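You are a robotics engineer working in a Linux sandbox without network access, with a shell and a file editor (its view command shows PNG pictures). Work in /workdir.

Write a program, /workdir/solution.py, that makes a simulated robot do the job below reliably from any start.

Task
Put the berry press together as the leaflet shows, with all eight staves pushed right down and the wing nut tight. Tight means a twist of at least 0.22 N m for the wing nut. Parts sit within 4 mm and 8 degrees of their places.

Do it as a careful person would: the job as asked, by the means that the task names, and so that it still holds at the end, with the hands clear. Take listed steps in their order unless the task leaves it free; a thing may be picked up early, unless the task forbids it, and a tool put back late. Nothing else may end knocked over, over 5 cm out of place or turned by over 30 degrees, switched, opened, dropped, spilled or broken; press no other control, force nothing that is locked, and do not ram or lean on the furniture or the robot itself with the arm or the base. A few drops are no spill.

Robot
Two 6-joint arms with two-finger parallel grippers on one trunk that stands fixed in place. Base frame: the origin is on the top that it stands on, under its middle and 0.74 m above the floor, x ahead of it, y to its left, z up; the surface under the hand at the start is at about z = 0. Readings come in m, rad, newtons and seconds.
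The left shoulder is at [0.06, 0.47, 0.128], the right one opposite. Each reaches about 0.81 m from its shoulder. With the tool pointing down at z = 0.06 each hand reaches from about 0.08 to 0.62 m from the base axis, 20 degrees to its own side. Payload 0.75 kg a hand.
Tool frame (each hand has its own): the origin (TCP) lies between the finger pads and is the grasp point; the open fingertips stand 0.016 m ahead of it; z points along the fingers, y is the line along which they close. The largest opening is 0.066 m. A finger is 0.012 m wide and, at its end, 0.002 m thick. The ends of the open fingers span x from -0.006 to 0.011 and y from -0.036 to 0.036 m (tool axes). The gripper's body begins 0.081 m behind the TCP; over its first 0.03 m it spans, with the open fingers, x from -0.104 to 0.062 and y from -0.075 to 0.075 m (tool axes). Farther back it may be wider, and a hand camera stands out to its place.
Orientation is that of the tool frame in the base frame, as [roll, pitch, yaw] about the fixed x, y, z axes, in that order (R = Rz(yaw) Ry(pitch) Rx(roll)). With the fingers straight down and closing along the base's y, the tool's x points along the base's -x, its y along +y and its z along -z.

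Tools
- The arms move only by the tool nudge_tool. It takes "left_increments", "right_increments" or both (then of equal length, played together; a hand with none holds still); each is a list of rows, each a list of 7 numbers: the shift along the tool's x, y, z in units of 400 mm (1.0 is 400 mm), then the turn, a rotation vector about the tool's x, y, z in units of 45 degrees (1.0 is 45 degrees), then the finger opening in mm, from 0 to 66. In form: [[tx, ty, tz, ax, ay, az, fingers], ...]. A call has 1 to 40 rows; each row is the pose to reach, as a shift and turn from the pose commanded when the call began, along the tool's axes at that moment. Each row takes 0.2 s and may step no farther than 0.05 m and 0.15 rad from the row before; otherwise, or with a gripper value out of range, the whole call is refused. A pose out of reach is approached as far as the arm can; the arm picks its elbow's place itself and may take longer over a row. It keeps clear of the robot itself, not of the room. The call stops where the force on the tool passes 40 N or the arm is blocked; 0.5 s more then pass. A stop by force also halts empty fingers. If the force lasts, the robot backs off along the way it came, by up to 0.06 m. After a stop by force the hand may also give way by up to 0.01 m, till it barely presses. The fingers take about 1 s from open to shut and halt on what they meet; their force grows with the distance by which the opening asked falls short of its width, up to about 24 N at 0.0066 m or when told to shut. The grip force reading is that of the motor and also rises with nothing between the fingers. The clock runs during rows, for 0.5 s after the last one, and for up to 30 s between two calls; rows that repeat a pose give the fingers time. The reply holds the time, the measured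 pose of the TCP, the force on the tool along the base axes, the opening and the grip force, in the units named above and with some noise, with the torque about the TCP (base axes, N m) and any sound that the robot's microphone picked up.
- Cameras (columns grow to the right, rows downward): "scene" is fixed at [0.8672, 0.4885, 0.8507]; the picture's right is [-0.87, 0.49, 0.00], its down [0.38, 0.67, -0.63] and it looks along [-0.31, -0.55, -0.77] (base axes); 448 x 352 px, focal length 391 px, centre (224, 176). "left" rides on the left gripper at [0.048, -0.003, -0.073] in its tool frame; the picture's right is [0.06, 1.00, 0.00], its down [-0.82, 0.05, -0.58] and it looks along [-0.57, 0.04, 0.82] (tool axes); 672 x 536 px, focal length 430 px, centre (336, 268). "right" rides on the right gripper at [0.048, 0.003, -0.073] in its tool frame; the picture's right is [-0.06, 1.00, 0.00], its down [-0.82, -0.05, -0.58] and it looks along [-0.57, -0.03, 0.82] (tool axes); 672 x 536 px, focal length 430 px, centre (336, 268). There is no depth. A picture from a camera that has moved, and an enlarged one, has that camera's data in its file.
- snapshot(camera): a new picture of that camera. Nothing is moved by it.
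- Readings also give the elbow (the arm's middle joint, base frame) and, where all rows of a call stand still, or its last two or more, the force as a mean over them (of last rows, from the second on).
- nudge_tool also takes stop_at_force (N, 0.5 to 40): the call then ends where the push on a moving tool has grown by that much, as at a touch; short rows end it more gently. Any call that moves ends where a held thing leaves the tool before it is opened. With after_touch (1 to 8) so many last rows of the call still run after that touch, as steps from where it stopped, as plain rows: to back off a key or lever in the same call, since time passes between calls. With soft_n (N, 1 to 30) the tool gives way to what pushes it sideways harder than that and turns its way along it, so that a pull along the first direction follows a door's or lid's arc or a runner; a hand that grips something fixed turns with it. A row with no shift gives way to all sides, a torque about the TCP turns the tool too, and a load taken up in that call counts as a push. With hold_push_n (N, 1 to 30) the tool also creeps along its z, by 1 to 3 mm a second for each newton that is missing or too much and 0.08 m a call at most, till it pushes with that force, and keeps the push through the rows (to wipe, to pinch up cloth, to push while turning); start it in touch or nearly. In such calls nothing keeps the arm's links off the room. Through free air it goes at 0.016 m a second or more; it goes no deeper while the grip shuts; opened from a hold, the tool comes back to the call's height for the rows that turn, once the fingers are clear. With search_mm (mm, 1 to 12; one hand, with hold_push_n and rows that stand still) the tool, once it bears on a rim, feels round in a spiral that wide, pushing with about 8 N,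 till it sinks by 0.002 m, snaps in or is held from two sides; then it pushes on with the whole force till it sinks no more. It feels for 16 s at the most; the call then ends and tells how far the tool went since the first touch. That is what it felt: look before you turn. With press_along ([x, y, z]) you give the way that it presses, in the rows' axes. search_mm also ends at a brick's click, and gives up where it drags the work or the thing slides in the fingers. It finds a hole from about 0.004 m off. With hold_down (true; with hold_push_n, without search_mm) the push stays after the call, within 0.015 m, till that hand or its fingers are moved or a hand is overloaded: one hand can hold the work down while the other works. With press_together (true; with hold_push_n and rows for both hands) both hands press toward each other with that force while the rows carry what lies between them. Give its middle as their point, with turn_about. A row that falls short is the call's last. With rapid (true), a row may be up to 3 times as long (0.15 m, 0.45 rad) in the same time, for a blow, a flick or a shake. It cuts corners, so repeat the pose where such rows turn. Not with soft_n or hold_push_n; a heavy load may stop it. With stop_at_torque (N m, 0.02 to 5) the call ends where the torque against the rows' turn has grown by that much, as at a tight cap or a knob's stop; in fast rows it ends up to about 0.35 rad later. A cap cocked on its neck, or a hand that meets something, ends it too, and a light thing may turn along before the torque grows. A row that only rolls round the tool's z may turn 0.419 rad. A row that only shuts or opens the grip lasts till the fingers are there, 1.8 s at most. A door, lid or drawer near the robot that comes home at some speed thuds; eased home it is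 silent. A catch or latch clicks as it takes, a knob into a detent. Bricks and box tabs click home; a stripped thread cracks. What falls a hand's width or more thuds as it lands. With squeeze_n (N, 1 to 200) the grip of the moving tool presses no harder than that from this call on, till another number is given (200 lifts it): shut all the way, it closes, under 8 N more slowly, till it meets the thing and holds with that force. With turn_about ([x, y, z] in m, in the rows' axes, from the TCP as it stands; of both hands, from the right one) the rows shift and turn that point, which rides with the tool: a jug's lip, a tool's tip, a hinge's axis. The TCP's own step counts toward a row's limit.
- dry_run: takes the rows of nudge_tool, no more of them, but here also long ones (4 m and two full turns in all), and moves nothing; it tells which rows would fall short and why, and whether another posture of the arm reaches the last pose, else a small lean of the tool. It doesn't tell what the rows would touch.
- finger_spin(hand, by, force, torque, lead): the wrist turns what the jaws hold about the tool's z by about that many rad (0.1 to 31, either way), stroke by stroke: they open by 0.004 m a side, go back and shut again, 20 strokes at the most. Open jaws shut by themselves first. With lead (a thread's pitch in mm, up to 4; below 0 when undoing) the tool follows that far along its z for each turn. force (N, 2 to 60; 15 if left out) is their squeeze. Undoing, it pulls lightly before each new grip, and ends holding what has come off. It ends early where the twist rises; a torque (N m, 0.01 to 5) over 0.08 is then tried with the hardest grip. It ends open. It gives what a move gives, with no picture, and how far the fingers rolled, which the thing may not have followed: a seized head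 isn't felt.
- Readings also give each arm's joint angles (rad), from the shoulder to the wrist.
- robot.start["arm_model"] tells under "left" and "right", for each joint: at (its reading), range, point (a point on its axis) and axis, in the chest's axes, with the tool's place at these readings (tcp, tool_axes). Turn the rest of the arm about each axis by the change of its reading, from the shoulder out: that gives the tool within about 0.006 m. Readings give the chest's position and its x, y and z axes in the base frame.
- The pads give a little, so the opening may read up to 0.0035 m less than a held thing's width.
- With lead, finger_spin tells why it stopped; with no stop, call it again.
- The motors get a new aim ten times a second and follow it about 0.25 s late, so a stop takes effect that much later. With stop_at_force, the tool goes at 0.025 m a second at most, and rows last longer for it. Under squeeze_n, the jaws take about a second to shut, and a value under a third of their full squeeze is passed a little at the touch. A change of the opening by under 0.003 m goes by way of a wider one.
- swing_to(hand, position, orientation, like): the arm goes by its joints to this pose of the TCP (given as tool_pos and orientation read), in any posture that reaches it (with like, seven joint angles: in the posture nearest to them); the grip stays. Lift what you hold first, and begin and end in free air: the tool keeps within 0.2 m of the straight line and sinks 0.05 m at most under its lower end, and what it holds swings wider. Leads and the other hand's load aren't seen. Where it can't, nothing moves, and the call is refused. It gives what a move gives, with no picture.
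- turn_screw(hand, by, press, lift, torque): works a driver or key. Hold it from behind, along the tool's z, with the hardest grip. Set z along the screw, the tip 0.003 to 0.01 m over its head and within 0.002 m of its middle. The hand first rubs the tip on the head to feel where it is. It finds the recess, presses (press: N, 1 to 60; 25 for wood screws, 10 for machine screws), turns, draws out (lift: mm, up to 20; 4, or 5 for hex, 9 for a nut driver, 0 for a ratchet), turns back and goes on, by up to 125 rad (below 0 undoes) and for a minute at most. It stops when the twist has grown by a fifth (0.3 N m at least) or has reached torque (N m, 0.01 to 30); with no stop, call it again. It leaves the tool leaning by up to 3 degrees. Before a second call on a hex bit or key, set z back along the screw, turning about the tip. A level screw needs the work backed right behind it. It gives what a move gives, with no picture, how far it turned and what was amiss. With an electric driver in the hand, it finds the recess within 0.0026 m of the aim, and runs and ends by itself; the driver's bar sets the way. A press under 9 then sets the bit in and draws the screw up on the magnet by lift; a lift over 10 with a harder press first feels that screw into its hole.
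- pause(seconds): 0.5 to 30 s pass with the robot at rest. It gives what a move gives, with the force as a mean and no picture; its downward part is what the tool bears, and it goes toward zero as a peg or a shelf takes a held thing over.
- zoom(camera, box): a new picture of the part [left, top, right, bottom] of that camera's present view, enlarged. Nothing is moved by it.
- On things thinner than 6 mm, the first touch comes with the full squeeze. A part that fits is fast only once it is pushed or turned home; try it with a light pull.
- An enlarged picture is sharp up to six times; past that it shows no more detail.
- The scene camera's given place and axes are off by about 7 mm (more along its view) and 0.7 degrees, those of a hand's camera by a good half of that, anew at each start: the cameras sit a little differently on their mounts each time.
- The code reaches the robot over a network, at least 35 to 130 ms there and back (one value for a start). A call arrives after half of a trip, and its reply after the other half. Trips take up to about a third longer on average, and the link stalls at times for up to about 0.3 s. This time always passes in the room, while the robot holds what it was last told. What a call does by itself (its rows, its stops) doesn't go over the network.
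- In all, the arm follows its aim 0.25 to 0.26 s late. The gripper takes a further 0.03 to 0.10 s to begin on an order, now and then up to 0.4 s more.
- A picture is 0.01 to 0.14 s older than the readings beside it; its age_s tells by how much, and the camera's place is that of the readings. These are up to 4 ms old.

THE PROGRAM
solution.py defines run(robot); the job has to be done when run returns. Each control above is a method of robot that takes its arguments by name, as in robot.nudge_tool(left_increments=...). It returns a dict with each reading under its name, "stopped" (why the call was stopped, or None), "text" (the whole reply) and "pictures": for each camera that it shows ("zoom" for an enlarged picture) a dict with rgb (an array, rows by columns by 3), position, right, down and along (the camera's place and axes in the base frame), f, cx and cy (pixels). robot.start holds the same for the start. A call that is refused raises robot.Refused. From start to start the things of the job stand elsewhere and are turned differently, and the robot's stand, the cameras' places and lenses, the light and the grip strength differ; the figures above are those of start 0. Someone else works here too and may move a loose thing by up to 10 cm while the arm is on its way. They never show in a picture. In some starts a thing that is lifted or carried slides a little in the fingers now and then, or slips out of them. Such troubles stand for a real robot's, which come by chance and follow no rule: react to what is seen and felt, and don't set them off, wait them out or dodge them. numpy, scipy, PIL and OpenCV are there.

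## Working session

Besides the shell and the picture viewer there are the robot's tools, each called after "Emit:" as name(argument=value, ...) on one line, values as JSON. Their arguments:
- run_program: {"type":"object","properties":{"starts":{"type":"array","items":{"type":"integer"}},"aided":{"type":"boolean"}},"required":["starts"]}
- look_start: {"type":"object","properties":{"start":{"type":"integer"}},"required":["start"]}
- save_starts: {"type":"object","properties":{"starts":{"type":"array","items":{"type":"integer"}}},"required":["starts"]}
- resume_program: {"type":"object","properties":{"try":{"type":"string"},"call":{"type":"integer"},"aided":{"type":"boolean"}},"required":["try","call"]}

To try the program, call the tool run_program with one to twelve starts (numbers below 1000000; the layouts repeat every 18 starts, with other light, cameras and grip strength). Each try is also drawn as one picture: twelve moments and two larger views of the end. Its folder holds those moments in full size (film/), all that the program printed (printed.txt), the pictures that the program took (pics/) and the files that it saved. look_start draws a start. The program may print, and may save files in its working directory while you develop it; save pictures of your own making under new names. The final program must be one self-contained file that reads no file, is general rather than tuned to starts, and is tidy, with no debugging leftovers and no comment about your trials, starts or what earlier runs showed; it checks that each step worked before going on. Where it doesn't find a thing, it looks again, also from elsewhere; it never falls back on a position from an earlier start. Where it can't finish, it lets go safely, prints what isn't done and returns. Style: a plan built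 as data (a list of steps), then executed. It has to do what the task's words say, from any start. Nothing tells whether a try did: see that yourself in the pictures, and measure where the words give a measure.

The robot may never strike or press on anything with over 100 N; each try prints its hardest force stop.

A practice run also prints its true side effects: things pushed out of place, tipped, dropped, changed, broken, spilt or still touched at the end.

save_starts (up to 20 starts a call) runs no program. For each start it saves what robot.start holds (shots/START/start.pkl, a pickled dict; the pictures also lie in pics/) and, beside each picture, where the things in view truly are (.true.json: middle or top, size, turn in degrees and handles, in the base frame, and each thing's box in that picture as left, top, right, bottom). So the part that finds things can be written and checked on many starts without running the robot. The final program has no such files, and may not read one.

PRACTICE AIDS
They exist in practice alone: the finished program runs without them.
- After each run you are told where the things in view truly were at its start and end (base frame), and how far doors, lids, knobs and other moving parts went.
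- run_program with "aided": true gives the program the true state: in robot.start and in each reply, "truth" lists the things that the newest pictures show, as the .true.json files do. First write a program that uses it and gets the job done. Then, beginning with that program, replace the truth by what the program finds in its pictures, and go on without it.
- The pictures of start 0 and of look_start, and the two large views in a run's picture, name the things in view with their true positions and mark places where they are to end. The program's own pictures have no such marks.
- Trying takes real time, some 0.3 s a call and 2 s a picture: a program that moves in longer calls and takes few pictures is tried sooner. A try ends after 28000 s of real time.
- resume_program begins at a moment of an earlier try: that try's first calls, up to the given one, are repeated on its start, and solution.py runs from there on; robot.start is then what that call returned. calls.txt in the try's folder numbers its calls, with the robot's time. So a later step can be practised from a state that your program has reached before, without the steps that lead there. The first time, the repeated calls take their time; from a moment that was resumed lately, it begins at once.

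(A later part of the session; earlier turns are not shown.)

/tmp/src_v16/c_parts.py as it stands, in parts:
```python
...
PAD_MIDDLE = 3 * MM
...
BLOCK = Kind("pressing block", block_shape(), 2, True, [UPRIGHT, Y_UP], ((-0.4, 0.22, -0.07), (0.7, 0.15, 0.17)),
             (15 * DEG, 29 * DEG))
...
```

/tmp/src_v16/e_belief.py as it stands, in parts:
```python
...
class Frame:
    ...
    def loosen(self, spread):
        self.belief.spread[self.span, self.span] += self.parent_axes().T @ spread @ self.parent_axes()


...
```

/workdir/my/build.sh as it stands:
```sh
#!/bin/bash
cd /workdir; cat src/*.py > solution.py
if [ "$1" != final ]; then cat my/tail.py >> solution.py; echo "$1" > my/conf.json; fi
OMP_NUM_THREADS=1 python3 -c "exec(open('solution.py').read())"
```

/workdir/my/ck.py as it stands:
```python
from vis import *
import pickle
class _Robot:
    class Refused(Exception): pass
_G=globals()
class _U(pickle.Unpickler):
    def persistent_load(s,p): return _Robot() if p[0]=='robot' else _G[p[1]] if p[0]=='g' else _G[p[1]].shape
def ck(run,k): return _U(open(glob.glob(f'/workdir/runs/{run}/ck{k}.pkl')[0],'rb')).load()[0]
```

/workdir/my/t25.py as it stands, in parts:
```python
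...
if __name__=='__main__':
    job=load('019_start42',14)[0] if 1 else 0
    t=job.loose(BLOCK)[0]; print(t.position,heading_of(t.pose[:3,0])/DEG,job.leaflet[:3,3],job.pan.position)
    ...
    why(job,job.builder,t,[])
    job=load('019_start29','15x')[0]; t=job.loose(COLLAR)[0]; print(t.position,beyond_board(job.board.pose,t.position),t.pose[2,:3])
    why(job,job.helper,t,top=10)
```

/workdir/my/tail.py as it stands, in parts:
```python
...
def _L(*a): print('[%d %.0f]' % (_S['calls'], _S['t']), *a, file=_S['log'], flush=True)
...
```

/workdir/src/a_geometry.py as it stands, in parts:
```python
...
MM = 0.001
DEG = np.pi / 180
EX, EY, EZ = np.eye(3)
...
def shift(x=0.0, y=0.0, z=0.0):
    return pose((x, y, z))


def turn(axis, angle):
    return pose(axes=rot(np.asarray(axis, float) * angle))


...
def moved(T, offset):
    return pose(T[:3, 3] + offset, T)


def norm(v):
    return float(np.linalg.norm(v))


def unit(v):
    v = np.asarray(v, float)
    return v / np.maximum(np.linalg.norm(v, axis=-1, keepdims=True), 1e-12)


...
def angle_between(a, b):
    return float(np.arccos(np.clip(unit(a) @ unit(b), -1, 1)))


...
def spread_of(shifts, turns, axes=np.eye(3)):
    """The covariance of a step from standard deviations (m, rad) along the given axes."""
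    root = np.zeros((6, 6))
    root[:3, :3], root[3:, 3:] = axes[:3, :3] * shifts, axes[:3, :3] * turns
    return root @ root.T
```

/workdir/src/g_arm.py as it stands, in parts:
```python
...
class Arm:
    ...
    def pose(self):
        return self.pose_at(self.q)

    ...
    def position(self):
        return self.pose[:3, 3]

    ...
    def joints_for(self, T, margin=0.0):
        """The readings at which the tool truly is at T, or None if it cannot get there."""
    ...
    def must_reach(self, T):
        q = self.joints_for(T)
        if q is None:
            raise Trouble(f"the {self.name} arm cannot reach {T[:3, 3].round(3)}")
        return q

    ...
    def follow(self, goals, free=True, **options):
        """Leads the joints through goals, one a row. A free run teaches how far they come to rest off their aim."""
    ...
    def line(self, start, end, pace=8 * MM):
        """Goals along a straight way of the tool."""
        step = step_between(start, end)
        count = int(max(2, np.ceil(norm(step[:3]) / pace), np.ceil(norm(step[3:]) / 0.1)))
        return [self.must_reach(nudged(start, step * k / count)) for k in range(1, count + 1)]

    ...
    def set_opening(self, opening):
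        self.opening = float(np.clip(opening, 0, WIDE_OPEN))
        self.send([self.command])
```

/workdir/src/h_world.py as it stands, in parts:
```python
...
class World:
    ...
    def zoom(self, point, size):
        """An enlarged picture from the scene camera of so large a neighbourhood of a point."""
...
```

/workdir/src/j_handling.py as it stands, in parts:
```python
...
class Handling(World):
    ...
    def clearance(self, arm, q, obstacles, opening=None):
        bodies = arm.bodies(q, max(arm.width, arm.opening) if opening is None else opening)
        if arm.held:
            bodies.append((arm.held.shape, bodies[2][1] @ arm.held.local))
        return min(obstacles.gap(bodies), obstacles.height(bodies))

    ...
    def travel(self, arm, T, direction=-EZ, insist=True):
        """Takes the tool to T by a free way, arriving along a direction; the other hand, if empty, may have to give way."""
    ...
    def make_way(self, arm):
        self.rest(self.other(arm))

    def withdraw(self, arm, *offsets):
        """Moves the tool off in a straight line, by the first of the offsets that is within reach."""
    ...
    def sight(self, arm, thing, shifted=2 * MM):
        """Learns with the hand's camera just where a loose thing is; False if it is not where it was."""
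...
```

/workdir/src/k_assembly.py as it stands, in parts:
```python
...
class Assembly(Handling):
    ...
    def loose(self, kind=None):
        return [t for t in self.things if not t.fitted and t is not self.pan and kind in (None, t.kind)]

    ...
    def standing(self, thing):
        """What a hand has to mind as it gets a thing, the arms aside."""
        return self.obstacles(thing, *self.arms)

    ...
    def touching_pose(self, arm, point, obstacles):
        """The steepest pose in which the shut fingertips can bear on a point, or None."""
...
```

```bash
cd /workdir/my; sed -i "s/load('019_start42',14)\[0\] if 1 else 0/ck('019_start42',14)/; s/load('019_start29','15x')\[0\]/ck('019_start29','15x')/" t25.py; python3 t25.py; python3 sv.py 019_start29 339 340 f
```

```text
[ 0.6626 -0.0295  0.0219] 64.43793558257981 [ 0.2761 -0.1723  0.    ] [ 0.4287 -0.3578  0.0143]
left 0 grasps
right 43 grasps
  -22.0 upper/leaflet 0 tilt 56 head 64 [-27.  -0.  -0.] [ 0.43  1.05  0.81  1.03  0.68 -1.23]
  -23.4 upper/leaflet 0 tilt 52 head 64 [-27.  -0.  -0.] [ 0.44  1.07  0.72  0.86  0.74 -1.06]
  -25.3 upper/leaflet 0 tilt 56 head 64 [-16.  -0.  -0.] [ 0.45  1.1   0.7   0.97  0.71 -1.15]
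  -27.1 upper/leaflet 0 tilt 56 head 50 [-27.  -0.  -0.] [ 0.5   0.95  1.    0.96  0.39 -1.03]
  -27.3 upper/leaflet 0 tilt 52 head 64 [-16.  -0.  -0.] [ 0.45  1.14  0.59  0.81  0.78 -0.99]
  -27.6 upper/leaflet 0 tilt 45 head 64 [-27.  -0.  -0.] [0.46 1.13 0.54 0.64 0.9  2.3 ]
right 43 grasps
  -22.0 upper/leaflet 0 tilt 56 head 64 [-27.  -0.  -0.] [ 0.43  1.05  0.81  1.03  0.68 -1.23]
  -23.4 upper/leaflet 0 tilt 52 head 64 [-27.  -0.  -0.] [ 0.44  1.07  0.72  0.86  0.74 -1.06]
  -25.3 upper/leaflet 0 tilt 56 head 64 [-16.  -0.  -0.] [ 0.45  1.1   0.7   0.97  0.71 -1.15]
  -27.1 upper/leaflet 0 tilt 56 head 50 [-27.  -0.  -0.] [ 0.5   0.95  1.    0.96  0.39 -1.03]
  -27.3 upper/leaflet 0 tilt 52 head 64 [-16.  -0.  -0.] [ 0.45  1.14  0.59  0.81  0.78 -0.99]
  -27.6 upper/leaflet 0 tilt 45 head 64 [-27.  -0.  -0.] [0.46 1.13 0.54 0.64 0.9  2.3 ]
[0.7591 0.2812 0.0051] 0.02170877004572133 [-0.0003 -0.0007  1.    ]
left 27 grasps
  1.8 own tilt 38 head -15 [0. 0. 0.] [ 0.25  1.15  0.49  0.04  0.86 -0.01]
  0.9 f/nut 0 tilt 45 head -15 [0. 0. 0.] [ 0.25  1.02  0.79  0.04  0.56 -0.01]
  -0.8 lift f tilt 45 head -30 [0. 0. 0.] [ 0.18  1.06  0.72  0.43  0.67 -0.56]
  -1.9 lift palm tilt 38 head -0 [0. 0. 0.] [ 0.31  1.16  0.47 -0.21  0.91 -2.73]
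  -1.9 lift f tilt 38 head -30 [0. 0. 0.] [0.19 1.17 0.47 0.29 0.91 2.72]
  -2.4 f/nut 0 tilt 52 head -30 [0. 0. 0.] [ 0.17  1.    0.9   0.7   0.47 -0.83]
  -2.9 lift f tilt 52 head -45 [0. 0. 0.] [ 0.11  1.12  0.67  0.84  0.77 -1.11]
  -3.7 palm/nut 0 tilt 52 head -0 [0. 0. 0.] [ 0.32  1.    0.91 -0.62  0.46  0.81]
  -5.3 f/nut 0 tilt 52 head -15 [0. 0. 0.] [ 0.25  0.97  0.97  0.05  0.32 -0.02]
  -5.8 palm/nut 0 tilt 45 head -0 [0. 0. 0.] [ 0.31  1.06  0.72 -0.35  0.66  0.55]
```

View /workdir/my/a.png

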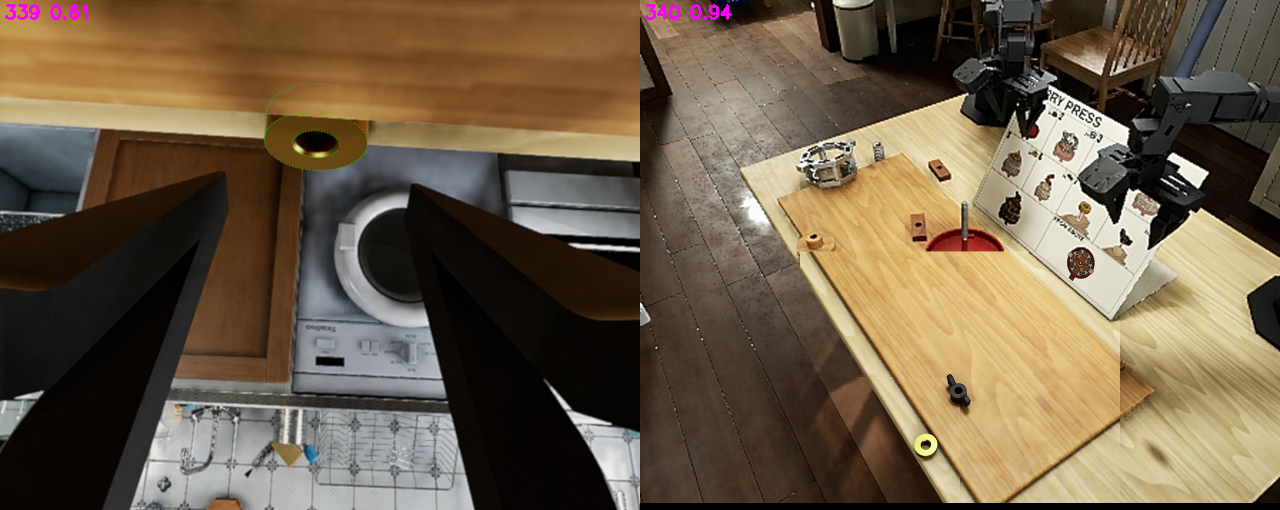

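```bash
cd /workdir && cat > my/x1.py <<'E'
if k == 2:
    def experiment(job):
        arm = job.helper
        thing = min(job.loose(BLOCK), key=lambda t: norm(t.position - arm.shoulder))
        job.make_way(arm)
        for press, opening, roll in ((14, 0, 0), (25, 0, 0), (20, 12, 0), (20, 0, 1), (20, 12, 1)):
            obstacles = job.standing(thing)
            top = np.r_[thing.position[:2], 0.030]
            toward = unit((arm.shoulder - top) * [1, 1, 0])
            u = thing.pose[:3, 0] * np.sign(thing.pose[:3, 0] @ toward)
            point = top + 0.016 * u + 0.003 * toward
            T = job.touching_pose(arm, point, obstacles)
            if T is None: _L('no touching pose'); break
            if roll:
                T = T @ shift(PAD_MIDDLE, 0, 0) @ turn(EZ, np.pi * 0.999) @ shift(-PAD_MIDDLE, 0, 0)
                T = next((X for X in (moved(T, d * toward) for d in (0, .002, .004)) if arm.joints_for(X, 0.0) is not None), None)
                if T is None or job.clearance(arm, arm.must_reach(T), obstacles, 0) < 0: _L('no rolled pose'); continue
            _L('EXP', press, opening, roll, thing.position / MM, 'tilt', angle_between(T[:3, 2], -EZ) / DEG, arm.must_reach(T))
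            arm.opening = opening * MM
            job.travel(arm, moved(T, 0.03 * EZ))
            arm.follow(arm.line(moved(T, .03 * EZ), T, 4 * MM) + [arm.must_reach(T)] * 2, free=False); _L('  F', arm.wrench)
            P = moved(T, -press * MM * EZ)
            arm.follow(arm.line(T, P, 4 * MM) + [arm.must_reach(P)] * 2, free=False); _L('  F', arm.wrench)
            for n in range(2):
                Q = moved(P, 0.008 * toward)
                arm.follow(arm.line(P, Q, 2 * MM) + [arm.must_reach(Q)] * 2, free=False); _L('  F', arm.wrench); P = Q
                job.zoom(thing.position, 0.15)
            job.withdraw(arm, 0.07 * EZ)
            arm.set_opening(30 * MM)
            thing.loosen(spread_of(np.array([6, 6, 0.2]) * MM, np.array([0.2, 0.2, 10]) * DEG))
            _L('  seen', job.sight(arm, thing), thing.position / MM)
    experiment(job)
    raise SystemExit
E
my/build.sh '{"exec":"/workdir/my/x1.py"}'
```

```text
(no output)
```

Emit:
run_program(starts=[42], aided=false)

```text
start 42: the program ran to its end; ended at 1167 s after 550 calls; force stops 0; side effects: none; picture: runs/020_start42/film.png
truly, at the start (base frame, m): press pan middle [0.52, -0.047, 0.1], turned -92.0 degrees; stave cage middle [0.476, -0.253, 0.044], turned -18.0 degrees; oak stave middle [0.525, 0.105, 0.02], turned 161.0 degrees; oak stave middle [0.525, 0.167, 0.02], turned 161.0 degrees; oak stave middle [0.525, 0.229, 0.02], turned 161.0 degrees; oak stave middle [0.525, 0.291, 0.02], turned 161.0 degrees; oak stave middle [0.405, 0.105, 0.02], turned 161.0 degrees; oak stave middle [0.405, 0.167, 0.02], turned 161.0 degrees; oak stave middle [0.405, 0.229, 0.02], turned 161.0 degrees; oak stave middle [0.405, 0.291, 0.02], turned 161.0 degrees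; drain tube middle [0.611, -0.397, 0.039], turned -86.0 degrees; pressing plate middle [0.465, -0.494, 0.024], turned -29.0 degrees; pressing block middle [0.625, -0.28, 0.022], turned 31.0 degrees; pressing block middle [0.664, -0.035, 0.022], turned -116.0 degrees; thrust collar middle [0.356, -0.018, 0.019], turned -75.0 degrees; wing nut middle [0.62, 0.195, 0.028], turned 90.0 degrees
truly, at the end (base frame, m): press pan middle [0.52, -0.047, 0.1], turned -92.0 degrees; stave cage middle [0.503, -0.381, 0.075], turned -100.0 degrees; oak stave middle [0.525, 0.105, 0.02], turned 154.0 degrees; oak stave middle [0.525, 0.167, 0.02], turned 154.0 degrees; oak stave middle [0.525, 0.229, 0.02], turned 154.0 degrees; oak stave middle [0.525, 0.291, 0.02], turned 154.0 degrees; oak stave middle [0.405, 0.105, 0.02], turned 154.0 degrees; oak stave middle [0.405, 0.167, 0.02], turned 154.0 degrees; oak stave middle [0.405, 0.229, 0.02], turned 154.0 degrees; oak stave middle [0.405, 0.291, 0.02], turned 154.0 degrees; drain tube middle [0.611, -0.397, 0.039], turned -86.0 degrees; pressing plate middle [0.465, -0.494, 0.024], turned -29.0 degrees; pressing block middle [0.625, -0.28, 0.022], turned 31.0 degrees; pressing block middle [0.664, -0.035, 0.022], turned -116.0 degrees; thrust collar middle [0.356, -0.018, 0.019], turned -75.0 degrees; wing nut middle [0.62, 0.195, 0.028], turned 90.0 degrees
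bring the pan within reach: the cage slipped out of the fingers
bring the pan within reach: the cage is not to be found
bring the pan within reach: the cage is not to be found
bring the pan within reach: the cage is not to be found
bring the pan within reach: the cage is not to be found
bring the pan within reach: the cage is not to be found
bring the pan within reach: the cage is not to be found
bring the pan within reach: the cage is not to be found
GAVE UP at bring the pan within reach
calls 550 sim 1166 s real 1619 s cpu 383 s
```

```bash
cd /workdir; ls runs | tail -20; ls src my; wc -l src/*; ls runs/020_start42; cat runs/020_start42/printed.txt | cut -c1-170 | head -120
```

```text
016_start3
016_start9
017_start6
018_start18
018_start19
018_start20
018_start24
018_start27
018_start28
018_start30
018_start34
019_start21
019_start22
019_start23
019_start26
019_start29
019_start42
019_start46
019_start48
020_start42
my:
__pycache__
a.png
b.png
b1.png
build.sh
cad.py
cal.pkl
cams.pkl
ck.py
conf.json
dev.py
dg.py
e1.py
e2.py
e20.py
e21.py
e22.py
e23.py
e24.py
e25.py
e26.py
e3.py
e4.py
e5.py
e6.py
ed.py
ent.py
kin.py
lay.py
leaf.png
lg.sh
m1.txt
m2.txt
mock.py
mont.py
scenes0.png
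scenes1.png
slips.py
sv.py
t1.py
t10.py
t11.py
t12.py
t13.py
t14.py
t15.py
t16.py
t17.py
t18.py
t19.py
t2.py
t20.py
t21.py
t22.py
t23.py
t24.py
t25.py
t3.py
t4.py
t5.py
t6.py
t7.py
t8.py
t9.py
tail.py
top.py
vis.py
x1.py

src:
a_geometry.py
b_shapes.py
c_parts.py
d_vision.py
e_belief.py
f_finding.py
g_arm.py
h_world.py
i_grasps.py
j_handling.py
k_assembly.py
l_plan.py
   124 src/a_geometry.py
   119 src/b_shapes.py
   196 src/c_parts.py
   237 src/d_vision.py
    95 src/e_belief.py
   197 src/f_finding.py
   279 src/g_arm.py
   238 src/h_world.py
   171 src/i_grasps.py
   222 src/j_handling.py
   751 src/k_assembly.py
    50 src/l_plan.py
  2679 total
calls.txt
ck0.pkl
ck1.pkl
ck1x.pkl
film
film.png
log.txt
pics
printed.txt
sees.pkl
solution.py
view1.jpg
view101.jpg
view104.jpg
view107.jpg
view109.jpg
view112.jpg
view115.jpg
view118.jpg
view132.jpg
view135.jpg
view137.jpg
view139.jpg
view142.jpg
view145.jpg
view148.jpg
view150.jpg
view153.jpg
view156.jpg
view159.jpg
view160.jpg
view163.jpg
view165.jpg
view168.jpg
view171.jpg
view174.jpg
view177.jpg
view18.jpg
view180.jpg
view182.jpg
view185.jpg
view188.jpg
view191.jpg
view2.jpg
view205.jpg
view208.jpg
view210.jpg
view212.jpg
view215.jpg
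view218.jpg
view221.jpg
view223.jpg
view226.jpg
view229.jpg
view232.jpg
view233.jpg
view236.jpg
view238.jpg
view241.jpg
view244.jpg
view247.jpg
view250.jpg
view253.jpg
view255.jpg
view258.jpg
view261.jpg
view264.jpg
view278.jpg
view281.jpg
view283.jpg
view285.jpg
view288.jpg
view291.jpg
view294.jpg
view296.jpg
view299.jpg
view30.jpg
view302.jpg
view305.jpg
view306.jpg
view309.jpg
view311.jpg
view314.jpg
view317.jpg
view320.jpg
view323.jpg
view326.jpg
view328.jpg
view331.jpg
view334.jpg
view337.jpg
view351.jpg
view354.jpg
view356.jpg
view358.jpg
view361.jpg
view364.jpg
view367.jpg
view369.jpg
view372.jpg
view375.jpg
view378.jpg
view379.jpg
view382.jpg
view384.jpg
view387.jpg
view390.jpg
view393.jpg
view396.jpg
view399.jpg
view401.jpg
view404.jpg
view407.jpg
view410.jpg
view42.jpg
view424.jpg
view427.jpg
view429.jpg
view431.jpg
view434.jpg
view437.jpg
view440.jpg
view442.jpg
view445.jpg
view448.jpg
view45.jpg
view451.jpg
view452.jpg
view455.jpg
view457.jpg
view460.jpg
view463.jpg
view466.jpg
view469.jpg
view472.jpg
view474.jpg
view477.jpg
view480.jpg
view483.jpg
view497.jpg
view500.jpg
view502.jpg
view504.jpg
view507.jpg
view510.jpg
view513.jpg
view515.jpg
view518.jpg
view521.jpg
view524.jpg
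view525.jpg
view528.jpg
view530.jpg
view533.jpg
view536.jpg
view539.jpg
view542.jpg
view545.jpg
view547.jpg
view550.jpg
view553.jpg
view556.jpg
view59.jpg
view62.jpg
view64.jpg
view66.jpg
view69.jpg
view72.jpg
view75.jpg
view77.jpg
view80.jpg
view83.jpg
view86.jpg
view87.jpg
view90.jpg
view92.jpg
view95.jpg
view98.jpg
wrench.txt
bring the pan within reach: the cage slipped out of the fingers
bring the pan within reach: the cage is not to be found
bring the pan within reach: the cage is not to be found
bring the pan within reach: the cage is not to be found
bring the pan within reach: the cage is not to be found
bring the pan within reach: the cage is not to be found
bring the pan within reach: the cage is not to be found
bring the pan within reach: the cage is not to be found
GAVE UP at bring the pan within reach
calls 550 sim 1166 s real 1619 s cpu 383 s
```

View /workdir/runs/020_start42/film.png

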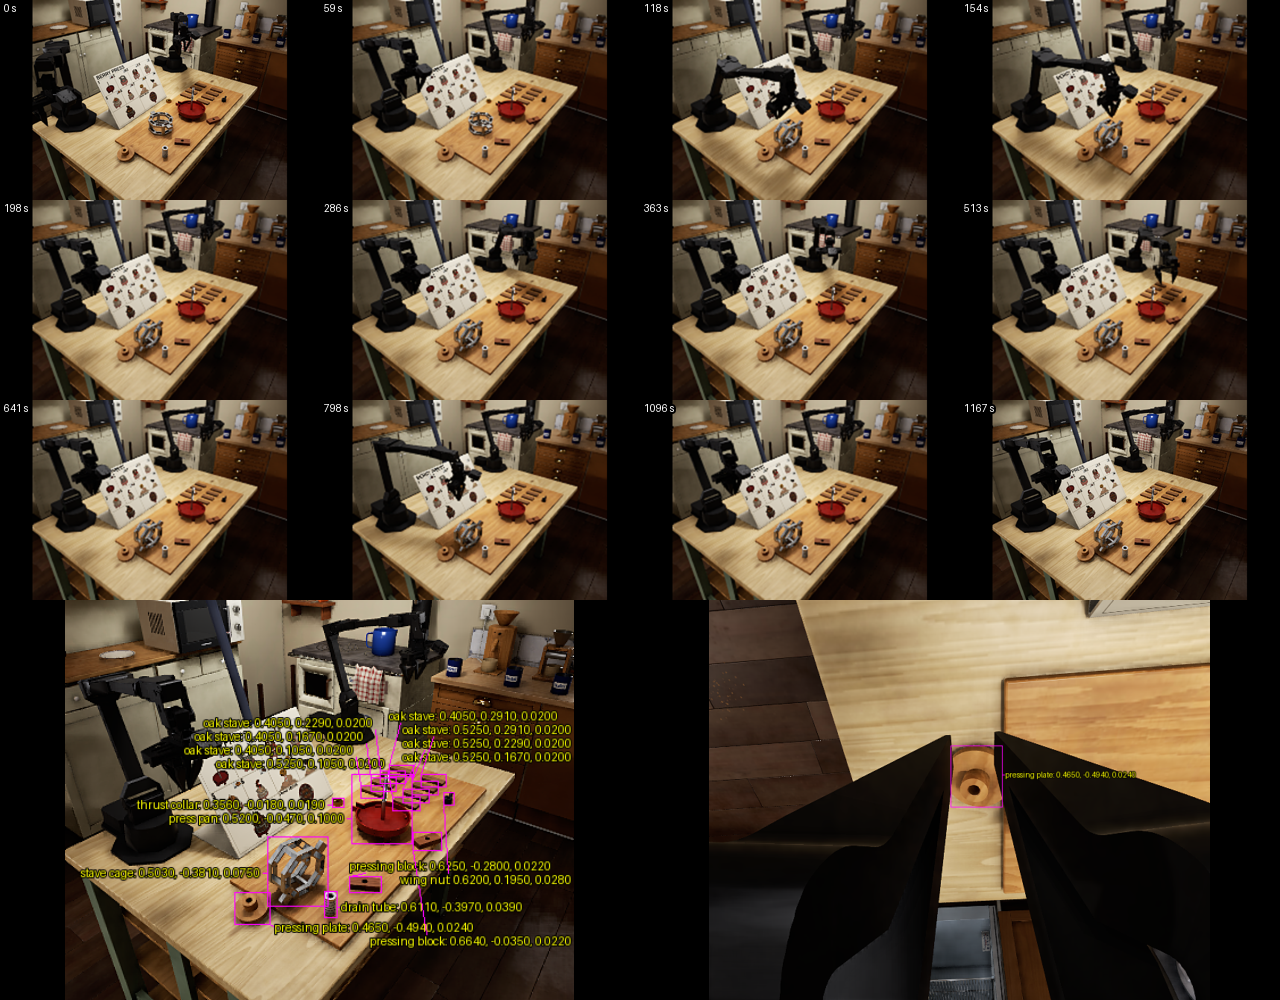

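```bash
cd /workdir; cat src/c_parts.py; cat src/b_shapes.py
```

```text
# ---------------------------------------------------------------- the parts, the board and the hand

BOARD_TOP = 14 * MM
BOARD_SIZE = np.array([329, 819]) * MM
PAN_FLOOR, PAN_RADIUS, SPINDLE_TOP = 30 * MM, 77 * MM, 171 * MM
SLOT_RADIUS = 50.7 * MM
FINGER_TIP = 16 * MM
PAD_MIDDLE = 3 * MM


def pan_shape():
    s = Shape(3 * MM)
    outer, inner, top, bottom = PAN_RADIUS, 73 * MM, 43 * MM, 24.5 * MM
    s.solid(circle(outer, 32), bottom, PAN_FLOOR)
    s.solid(circle(inner - 4 * MM, 12), 0, bottom)
    half = np.array([1, np.tan(np.pi / 24)])
    for k in range(1, 24):
        s.solid([r * half * [1, side] for r in (inner, outer - 0.6 * MM) for side in (-1, 1)], PAN_FLOOR, top,
                turn(EZ, (k - 6) * np.pi / 12))
    for a, b in itertools.pairwise(circle(1, 144, -np.pi / 2)[5:-4]):
        out = np.r_[a + b, 0]
        for r, z, faces, kind in ((outer, top, (EZ, out), SHARP), (inner, top, (EZ, -out), SHARP),
                                  (inner, PAN_FLOOR, (EZ, -out), HOLLOW), (outer, bottom, (-EZ, out), SHARP)):
            s.edge([*a * r, z], [*b * r, z], *faces, kind)
    for x in (-12.4, 10.4):
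        s.prism(rectangle(x, x + 2, -100, -77) * MM, 23 * MM, 41 * MM)
    s.prism(rectangle(-10.4, 10.4, -100, -77) * MM, 23 * MM, 27 * MM, uprights=False)
    s.cylinder(5.9 * MM, PAN_FLOOR, SPINDLE_TOP)
    for k in range(4):
        s.prism(rectangle(62, 67, -9, 9) * MM, PAN_FLOOR, 37 * MM, turn(EZ, (k + 0.5) * np.pi / 2))
    return s.done()


def cage_shape():
    s = Shape(2.5 * MM)
    outer, inner = 59.7 * MM, 41.4 * MM
    half = np.array([1, np.tan(np.pi / 8)])
    for low, high in np.array([[-30, -18.5], [18.5, 30]]) * MM:
        for k in range(8):
            T = turn(EZ, k * np.pi / 4)
            s.solid([r * half * [1, side] for r in (inner, outer) for side in (-1, 1)], low, high, T)
            s.loop(rectangle(44.6, 56.8, -14.7, 14.7) * MM, high, 1, True, T=T)
        for z, up in ((low, -1), (high, 1)):
            s.loop(octagon(outer), z, up)
            s.loop(octagon(inner), z, up, True)
    for k in range(4):
        s.prism(rectangle(47, 60.7, -5, 5) * MM, -18.5 * MM, 18.5 * MM, turn(EZ, (k - 0.25) * np.pi / 2),
                rims=(False, False))
    for k in range(2):
        s.prism(rectangle(59.7, 82, -10.7, 10.7) * MM, 17.5 * MM, 30 * MM, turn(EZ, k * np.pi))
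    return s.done()


def stave_shape():
    s = Shape()
    big, small, shoulder, end = centred(11, 28) * MM, centred(7, 24) * MM, 38 * MM, 40 * MM
    s.hull([[*p, up * z] for outline, z in ((big, shoulder), (small, end)) for p in outline for up in (-1, 1)])
    sides = [-EY, EX, EY, -EX]
    for k in range(4):
        s.edge([*big[k], -shoulder], [*big[k], shoulder], sides[k - 1], sides[k])
        for up in (-1, 1):
            bevel = sides[k] + up * EZ
            s.edge([*big[k], up * shoulder], [*big[k - 3], up * shoulder], sides[k], bevel)
            s.edge([*small[k], up * end], [*small[k - 3], up * end], up * EZ, bevel)
    return s.done()


def ring_shape(radius, height, bore):
    s = Shape()
    s.cylinder(radius, -height / 2, height / 2)
    s.bore(bore, -height / 2, height / 2)
    return s.done()


def plate_shape():
    s = Shape()
    s.cylinder(39 * MM, -17 * MM, -5 * MM)
    s.cylinder(16 * MM, -5 * MM, 17 * MM, rims=(False, True))
    s.loop(circle(16 * MM, 40), -5 * MM, 1, kind=HOLLOW)
    s.bore(7.6 * MM, -17 * MM, 17 * MM)
    return s.done()


def block_shape():
    s = Shape()
    s.prism(centred(72, 30) * MM, -8 * MM, 8 * MM)
    s.bore(7 * MM, -8 * MM, 8 * MM)
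    return s.done()


def nut_shape():
    s = Shape()
    s.cylinder(13 * MM, -9 * MM, 9 * MM)
    s.bore(6.3 * MM, -9 * MM, 9 * MM)
    wing = np.array([[11, -6], [26, -0.6], [28.5, 17.3], [21, 18.9], [11, 8.6]]) * MM
    for k in range(2):
        s.prism(wing, -3.25 * MM, 3.25 * MM, turn(EZ, k * np.pi) @ turn(EX, np.pi / 2))
    return s.done()


def press_shape():
    """The room that the finished press takes up, however it is turned."""
    s = Shape(8 * MM)
    for radius, low, high in ((84, 0, 88), (60, 88, 108), (40, 108, 160), (8, 160, 172)):
        s.solid(circle(radius * MM), low * MM, high * MM)
    return s.done()


def board_shape():
    s = Shape(10 * MM)
    s.prism(centred(*BOARD_SIZE), 0, BOARD_TOP)
    return s.done()


def leaflet_shape(width=0.419, length=0.302, lean=29 * DEG, foot=0.19):
    """The leaflet's frame lies under the middle of its lower edge, with x towards the board."""
    s = Shape(10 * MM)
    face = turn(EY, np.pi / 2 - lean)
    s.prism(rectangle(-length, 0, -width / 2, width / 2), -2 * MM, 0, face, rims=(False, True), uprights=False)
    for y in np.linspace(-width / 2, width / 2, 20)[:-1]:
        s.solid(rectangle(-length, 0, y, y + width / 19), -2 * MM, -1 * MM, face)
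    s.solid(rectangle(-foot, 0, -width / 2, width / 2), 0, 2 * MM)
    return s.done()


def finger_shape(side):
    """A finger at zero opening, in the tool's frame; side is the sign of its y."""
    def corner(back, front, outer):
        x = PAD_MIDDLE + (5.8 * MM + 0.205 * back if front else -5.8 * MM - 0.345 * back)
        return np.array([x, side * (min(1.2 * MM + 0.4 * back, 27 * MM) if outer else 0.087 * back), FINGER_TIP - back])

    s = Shape(1 * MM)
    for a, b in (((0, 1, 1), (40 * MM, 1, 1)), ((0, 0, 0), (40 * MM, 0, 0)), ((0, 1, 0), (0, 0, 0))):
        s.edge(corner(*a), corner(*b), EX, EX)
    s.hull([corner(back, front, outer) for back in (0, 65 * MM) for front in (0, 1) for outer in (0, 1)])
    s.solid(rectangle(-31, 30, side * 5, side * 28) * MM, -80 * MM, -49 * MM)
    return s.done()


def palm_shape():
    """The rail, the two cameras and the wrist, each somewhat larger than it is."""
    s = Shape(10 * MM)
    for outline, low, high in (((-36, 36, -78, 78), -116, -80), ((-108, -36, -27, 27), -145, -78),
                               ((36, 62, -17, 17), -111, -70), ((-45, 45, -40, 40), -225, -116)):
        s.solid(rectangle(*outline) * MM, low * MM, high * MM)
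    return s.done()


def link_shape():
    s = Shape(15 * MM)
    s.solid(octagon(42 * MM), -0.03, 0.33)
    return s.done()


PRESS, BOARD, LEAFLET, PALM, LINK = press_shape(), board_shape(), leaflet_shape(), palm_shape(), link_shape()
FINGERS = {side: finger_shape(side) for side in (-1, 1)}

UPRIGHT, FLIPPED = np.eye(4), turn(EX, np.pi)
X_UP, Y_UP = turn(EY, -np.pi / 2), turn(EX, np.pi / 2)


@dataclass(eq=False)
class Kind:
    name: str
    shape: Shape
    fold: int                 # it looks the same this many times in a turn about its z; 0 if it is round
    flips: bool               # it looks the same upside down
    rests: list               # the ways it can lie on a flat top, the wanted one first
    tint: tuple               # its colour against the board's (lightness, redness, yellowness), and the leeway in each
    leans: tuple = ()         # tilts at which it may lie on the board's edge
    twins: int = 1            # it looks much the same this many times within one fold

    def height(self, axes):
        """How high its origin is when it stands on a flat top, turned like this."""
        return -(self.shape.corners @ axes[2, :3]).min()

    def likes(self, round_fold=24):
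        """The turns that leave it looking the same."""
        fold = self.fold or round_fold
        return [turn(EZ, 2 * np.pi * k / fold) @ flip for flip in (UPRIGHT, FLIPPED)[:1 + self.flips]
                for k in range(fold)]


PAN = Kind("pan", pan_shape(), 1, False, [UPRIGHT], ((-0.7, 0.95, -0.3), (0.6, 0.35, 0.25)), twins=72)
CAGE = Kind("cage", cage_shape(), 2, False, [UPRIGHT], ((-0.2, -0.2, -0.35), (0.8, 0.2, 0.25)), (9 * DEG,), twins=4)
STAVE = Kind("stave", stave_shape(), 2, True, [X_UP, Y_UP], ((-0.25, 0.02, -0.14), (0.7, 0.13, 0.16)), (20 * DEG,))
TUBE = Kind("drain tube", ring_shape(13 * MM, 50 * MM, 8.2 * MM), 0, True, [UPRIGHT, X_UP],
            ((-0.1, -0.19, -0.4), (0.7, 0.13, 0.14)), (18 * DEG,))
PLATE = Kind("pressing plate", plate_shape(), 0, False, [UPRIGHT], ((-0.1, 0.04, 0.02), (0.6, 0.14, 0.18)), (14 * DEG,))
BLOCK = Kind("pressing block", block_shape(), 2, True, [UPRIGHT, Y_UP], ((-0.4, 0.22, -0.07), (0.7, 0.15, 0.17)),
             (15 * DEG, 29 * DEG))
COLLAR = Kind("thrust collar", ring_shape(17 * MM, 10 * MM, 7.8 * MM), 0, True, [UPRIGHT],
              ((-0.3, 0.0, 0.48), (0.8, 0.2, 0.25)), (30 * DEG, 50 * DEG))
NUT = Kind("wing nut", nut_shape(), 2, False, [UPRIGHT], ((-1.4, -0.21, -0.42), (0.7, 0.2, 0.2)))


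# ---------------------------------------------------------------- shapes

SHARP, OUTLINE, HOLLOW = 0, 1, 2


class Shape:
    """Points along a thing's edges, with the faces that meet there, and the convex solids it is made of."""

    def __init__(self, spacing=1.3 * MM):
        self.spacing = spacing
        self.rows, self.solids, self.pieces, self.mouths = [], [], [], ()

    def edge(self, a, b, face1, face2, kind=SHARP, T=np.eye(4)):
        a, b = apply(T, [a, b])
        count = max(1, round(norm(b - a) / self.spacing))
        rest = np.concatenate([(b - a) / count, T[:3, :3] @ unit(face1), T[:3, :3] @ unit(face2), [kind]])
        self.rows += [np.concatenate([a + (b - a) * (k + 0.5) / count, rest]) for k in range(count)]

    def loop(self, outline, z, up, hole=False, kind=SHARP, T=np.eye(4)):
        """The rim of a counter-clockwise outline on a face that looks up (1) or down (-1)."""
        for a, b in zip(outline, np.roll(outline, -1, 0)):
            side = np.array([b[1] - a[1], a[0] - b[0], 0]) * (-1 if hole else 1)
            self.edge([*a, z], [*b, z], up * EZ, side, kind, T)

    def hull(self, corners):
        self.solids.append(np.unique(ConvexHull(corners).equations.round(6), axis=0))
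        self.pieces.append(np.asarray(corners))

    def solid(self, outline, low, high, T=np.eye(4)):
        self.hull(apply(T, [[*p, z] for z in (low, high) for p in outline]))

    def prism(self, outline, low, high, T=np.eye(4), smooth=False, rims=(True, True), uprights=True):
        self.solid(outline, low, high, T)
        for wanted, z, up in zip(rims, (low, high), (-1, 1)):
            if wanted:
                self.loop(outline, z, up, T=T)
        along = np.roll(outline, -1, 0) - outline
        sides = np.c_[along[:, 1], -along[:, 0], np.zeros(len(along))]
        for k, p in enumerate(outline if uprights else []):
            self.edge([*p, low], [*p, high], sides[k - 1], sides[k], OUTLINE if smooth else SHARP, T)

    def cylinder(self, radius, low, high, rims=(True, True)):
        count = int(np.clip(np.pi * radius / self.spacing, 24, 64))
        self.prism(circle(radius, count), low, high, smooth=True, rims=rims)

    def bore(self, radius, low, high):
        self.loop(circle(radius), low, -1, True)
        self.loop(circle(radius), high, 1, True)
        self.mouths = low, high

    def done(self):
        rows = np.array(self.rows).reshape(-1, 13)
        self.points, self.strides, self.face1, self.face2 = (rows[:, k:k + 3] for k in (0, 3, 6, 9))
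        self.kind, self.lots = rows[:, 12], np.arange(len(rows)) * 0.618034 % 1
        self.planes = np.vstack(self.solids)
        self.firsts = np.cumsum([0] + [len(planes) for planes in self.solids[:-1]])
        self.corners = np.vstack(self.pieces)
        self.corners = self.corners[ConvexHull(self.corners).vertices]
        skin = thinned(np.vstack([self.points, *map(skin_of, self.pieces)]), max(4 * MM, self.spacing))
        self.skin = np.vstack([self.corners, skin])
        self.low, self.high = self.corners.min(0), self.corners.max(0)
        self.middle = (self.low + self.high) / 2
        self.radius = np.linalg.norm(self.corners - self.middle, axis=1).max()
        return self

    def facing(self, eye):
        """Which edge points an eye (in the shape's frame) would see if nothing were in between."""
        to_eye = unit(eye - self.points)
        a, b = (to_eye * self.face1).sum(1), (to_eye * self.face2).sum(1)
        return np.where(self.kind == SHARP, np.maximum(a, b) > 0.03,
                        np.where(self.kind == OUTLINE, a * b < 0, np.minimum(a, b) > 0.03))

    def hides(self, points, eye, grow=-0.3 * MM):
        """Which points the solids hide from the eye, all in the shape's frame; a solid round the eye hides nothing."""
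        depth = points @ self.planes[:, :3].T + self.planes[:, 3] - grow
        rate = self.planes[:, :3] @ eye + self.planes[:, 3] - grow - depth
        meet = -depth / np.where(np.abs(rate) < 1e-12, 1e-12, rate)
        enter = np.maximum.reduceat(np.where(rate <= -1e-12, meet, 0), self.firsts, 1)
        leave = np.minimum.reduceat(np.where(rate > -1e-12, meet, 1), self.firsts, 1)
        return ((np.maximum(enter, 0) < leave) & (leave < 1)).any(1)

    def distance(self, T, points, far=0.05):
        """About how far the nearest of the points lies from the shape at T, up to far."""
        local = (points - T[:3, 3]) @ T[:3, :3]
        local = local[((local > self.low - far) & (local < self.high + far)).all(1)]
        if not len(local):
            return far
        heights = local @ self.planes[:, :3].T + self.planes[:, 3]
        return min(far, np.maximum.reduceat(heights, self.firsts, 1).min())


def skin_of(corners, spacing=6 * MM):
    """Points on the edges and across the faces of the corners' convex hull."""
    pairs = {tuple(sorted(pair)) for face in ConvexHull(corners).simplices for pair in itertools.combinations(face, 2)}
    return np.vstack([np.linspace(corners[a], corners[b], 2 + int(norm(corners[a] - corners[b]) / spacing))
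                      for a, b in pairs])


def thinned(points, cell):
    return points[np.unique(np.round(points / cell), axis=0, return_index=True)[1]]


def circle(radius, count=24, start=0.0):
    angles = start + np.arange(count) * 2 * np.pi / count
    return radius * np.c_[np.cos(angles), np.sin(angles)]


def octagon(apothem):
    return circle(apothem / np.cos(np.pi / 8), 8, np.pi / 8)


def rectangle(x0, x1, y0, y1):
    return np.array([[x0, y0], [x1, y0], [x1, y1], [x0, y1]])


def centred(length, width):
    return rectangle(-length / 2, length / 2, -width / 2, width / 2)
```

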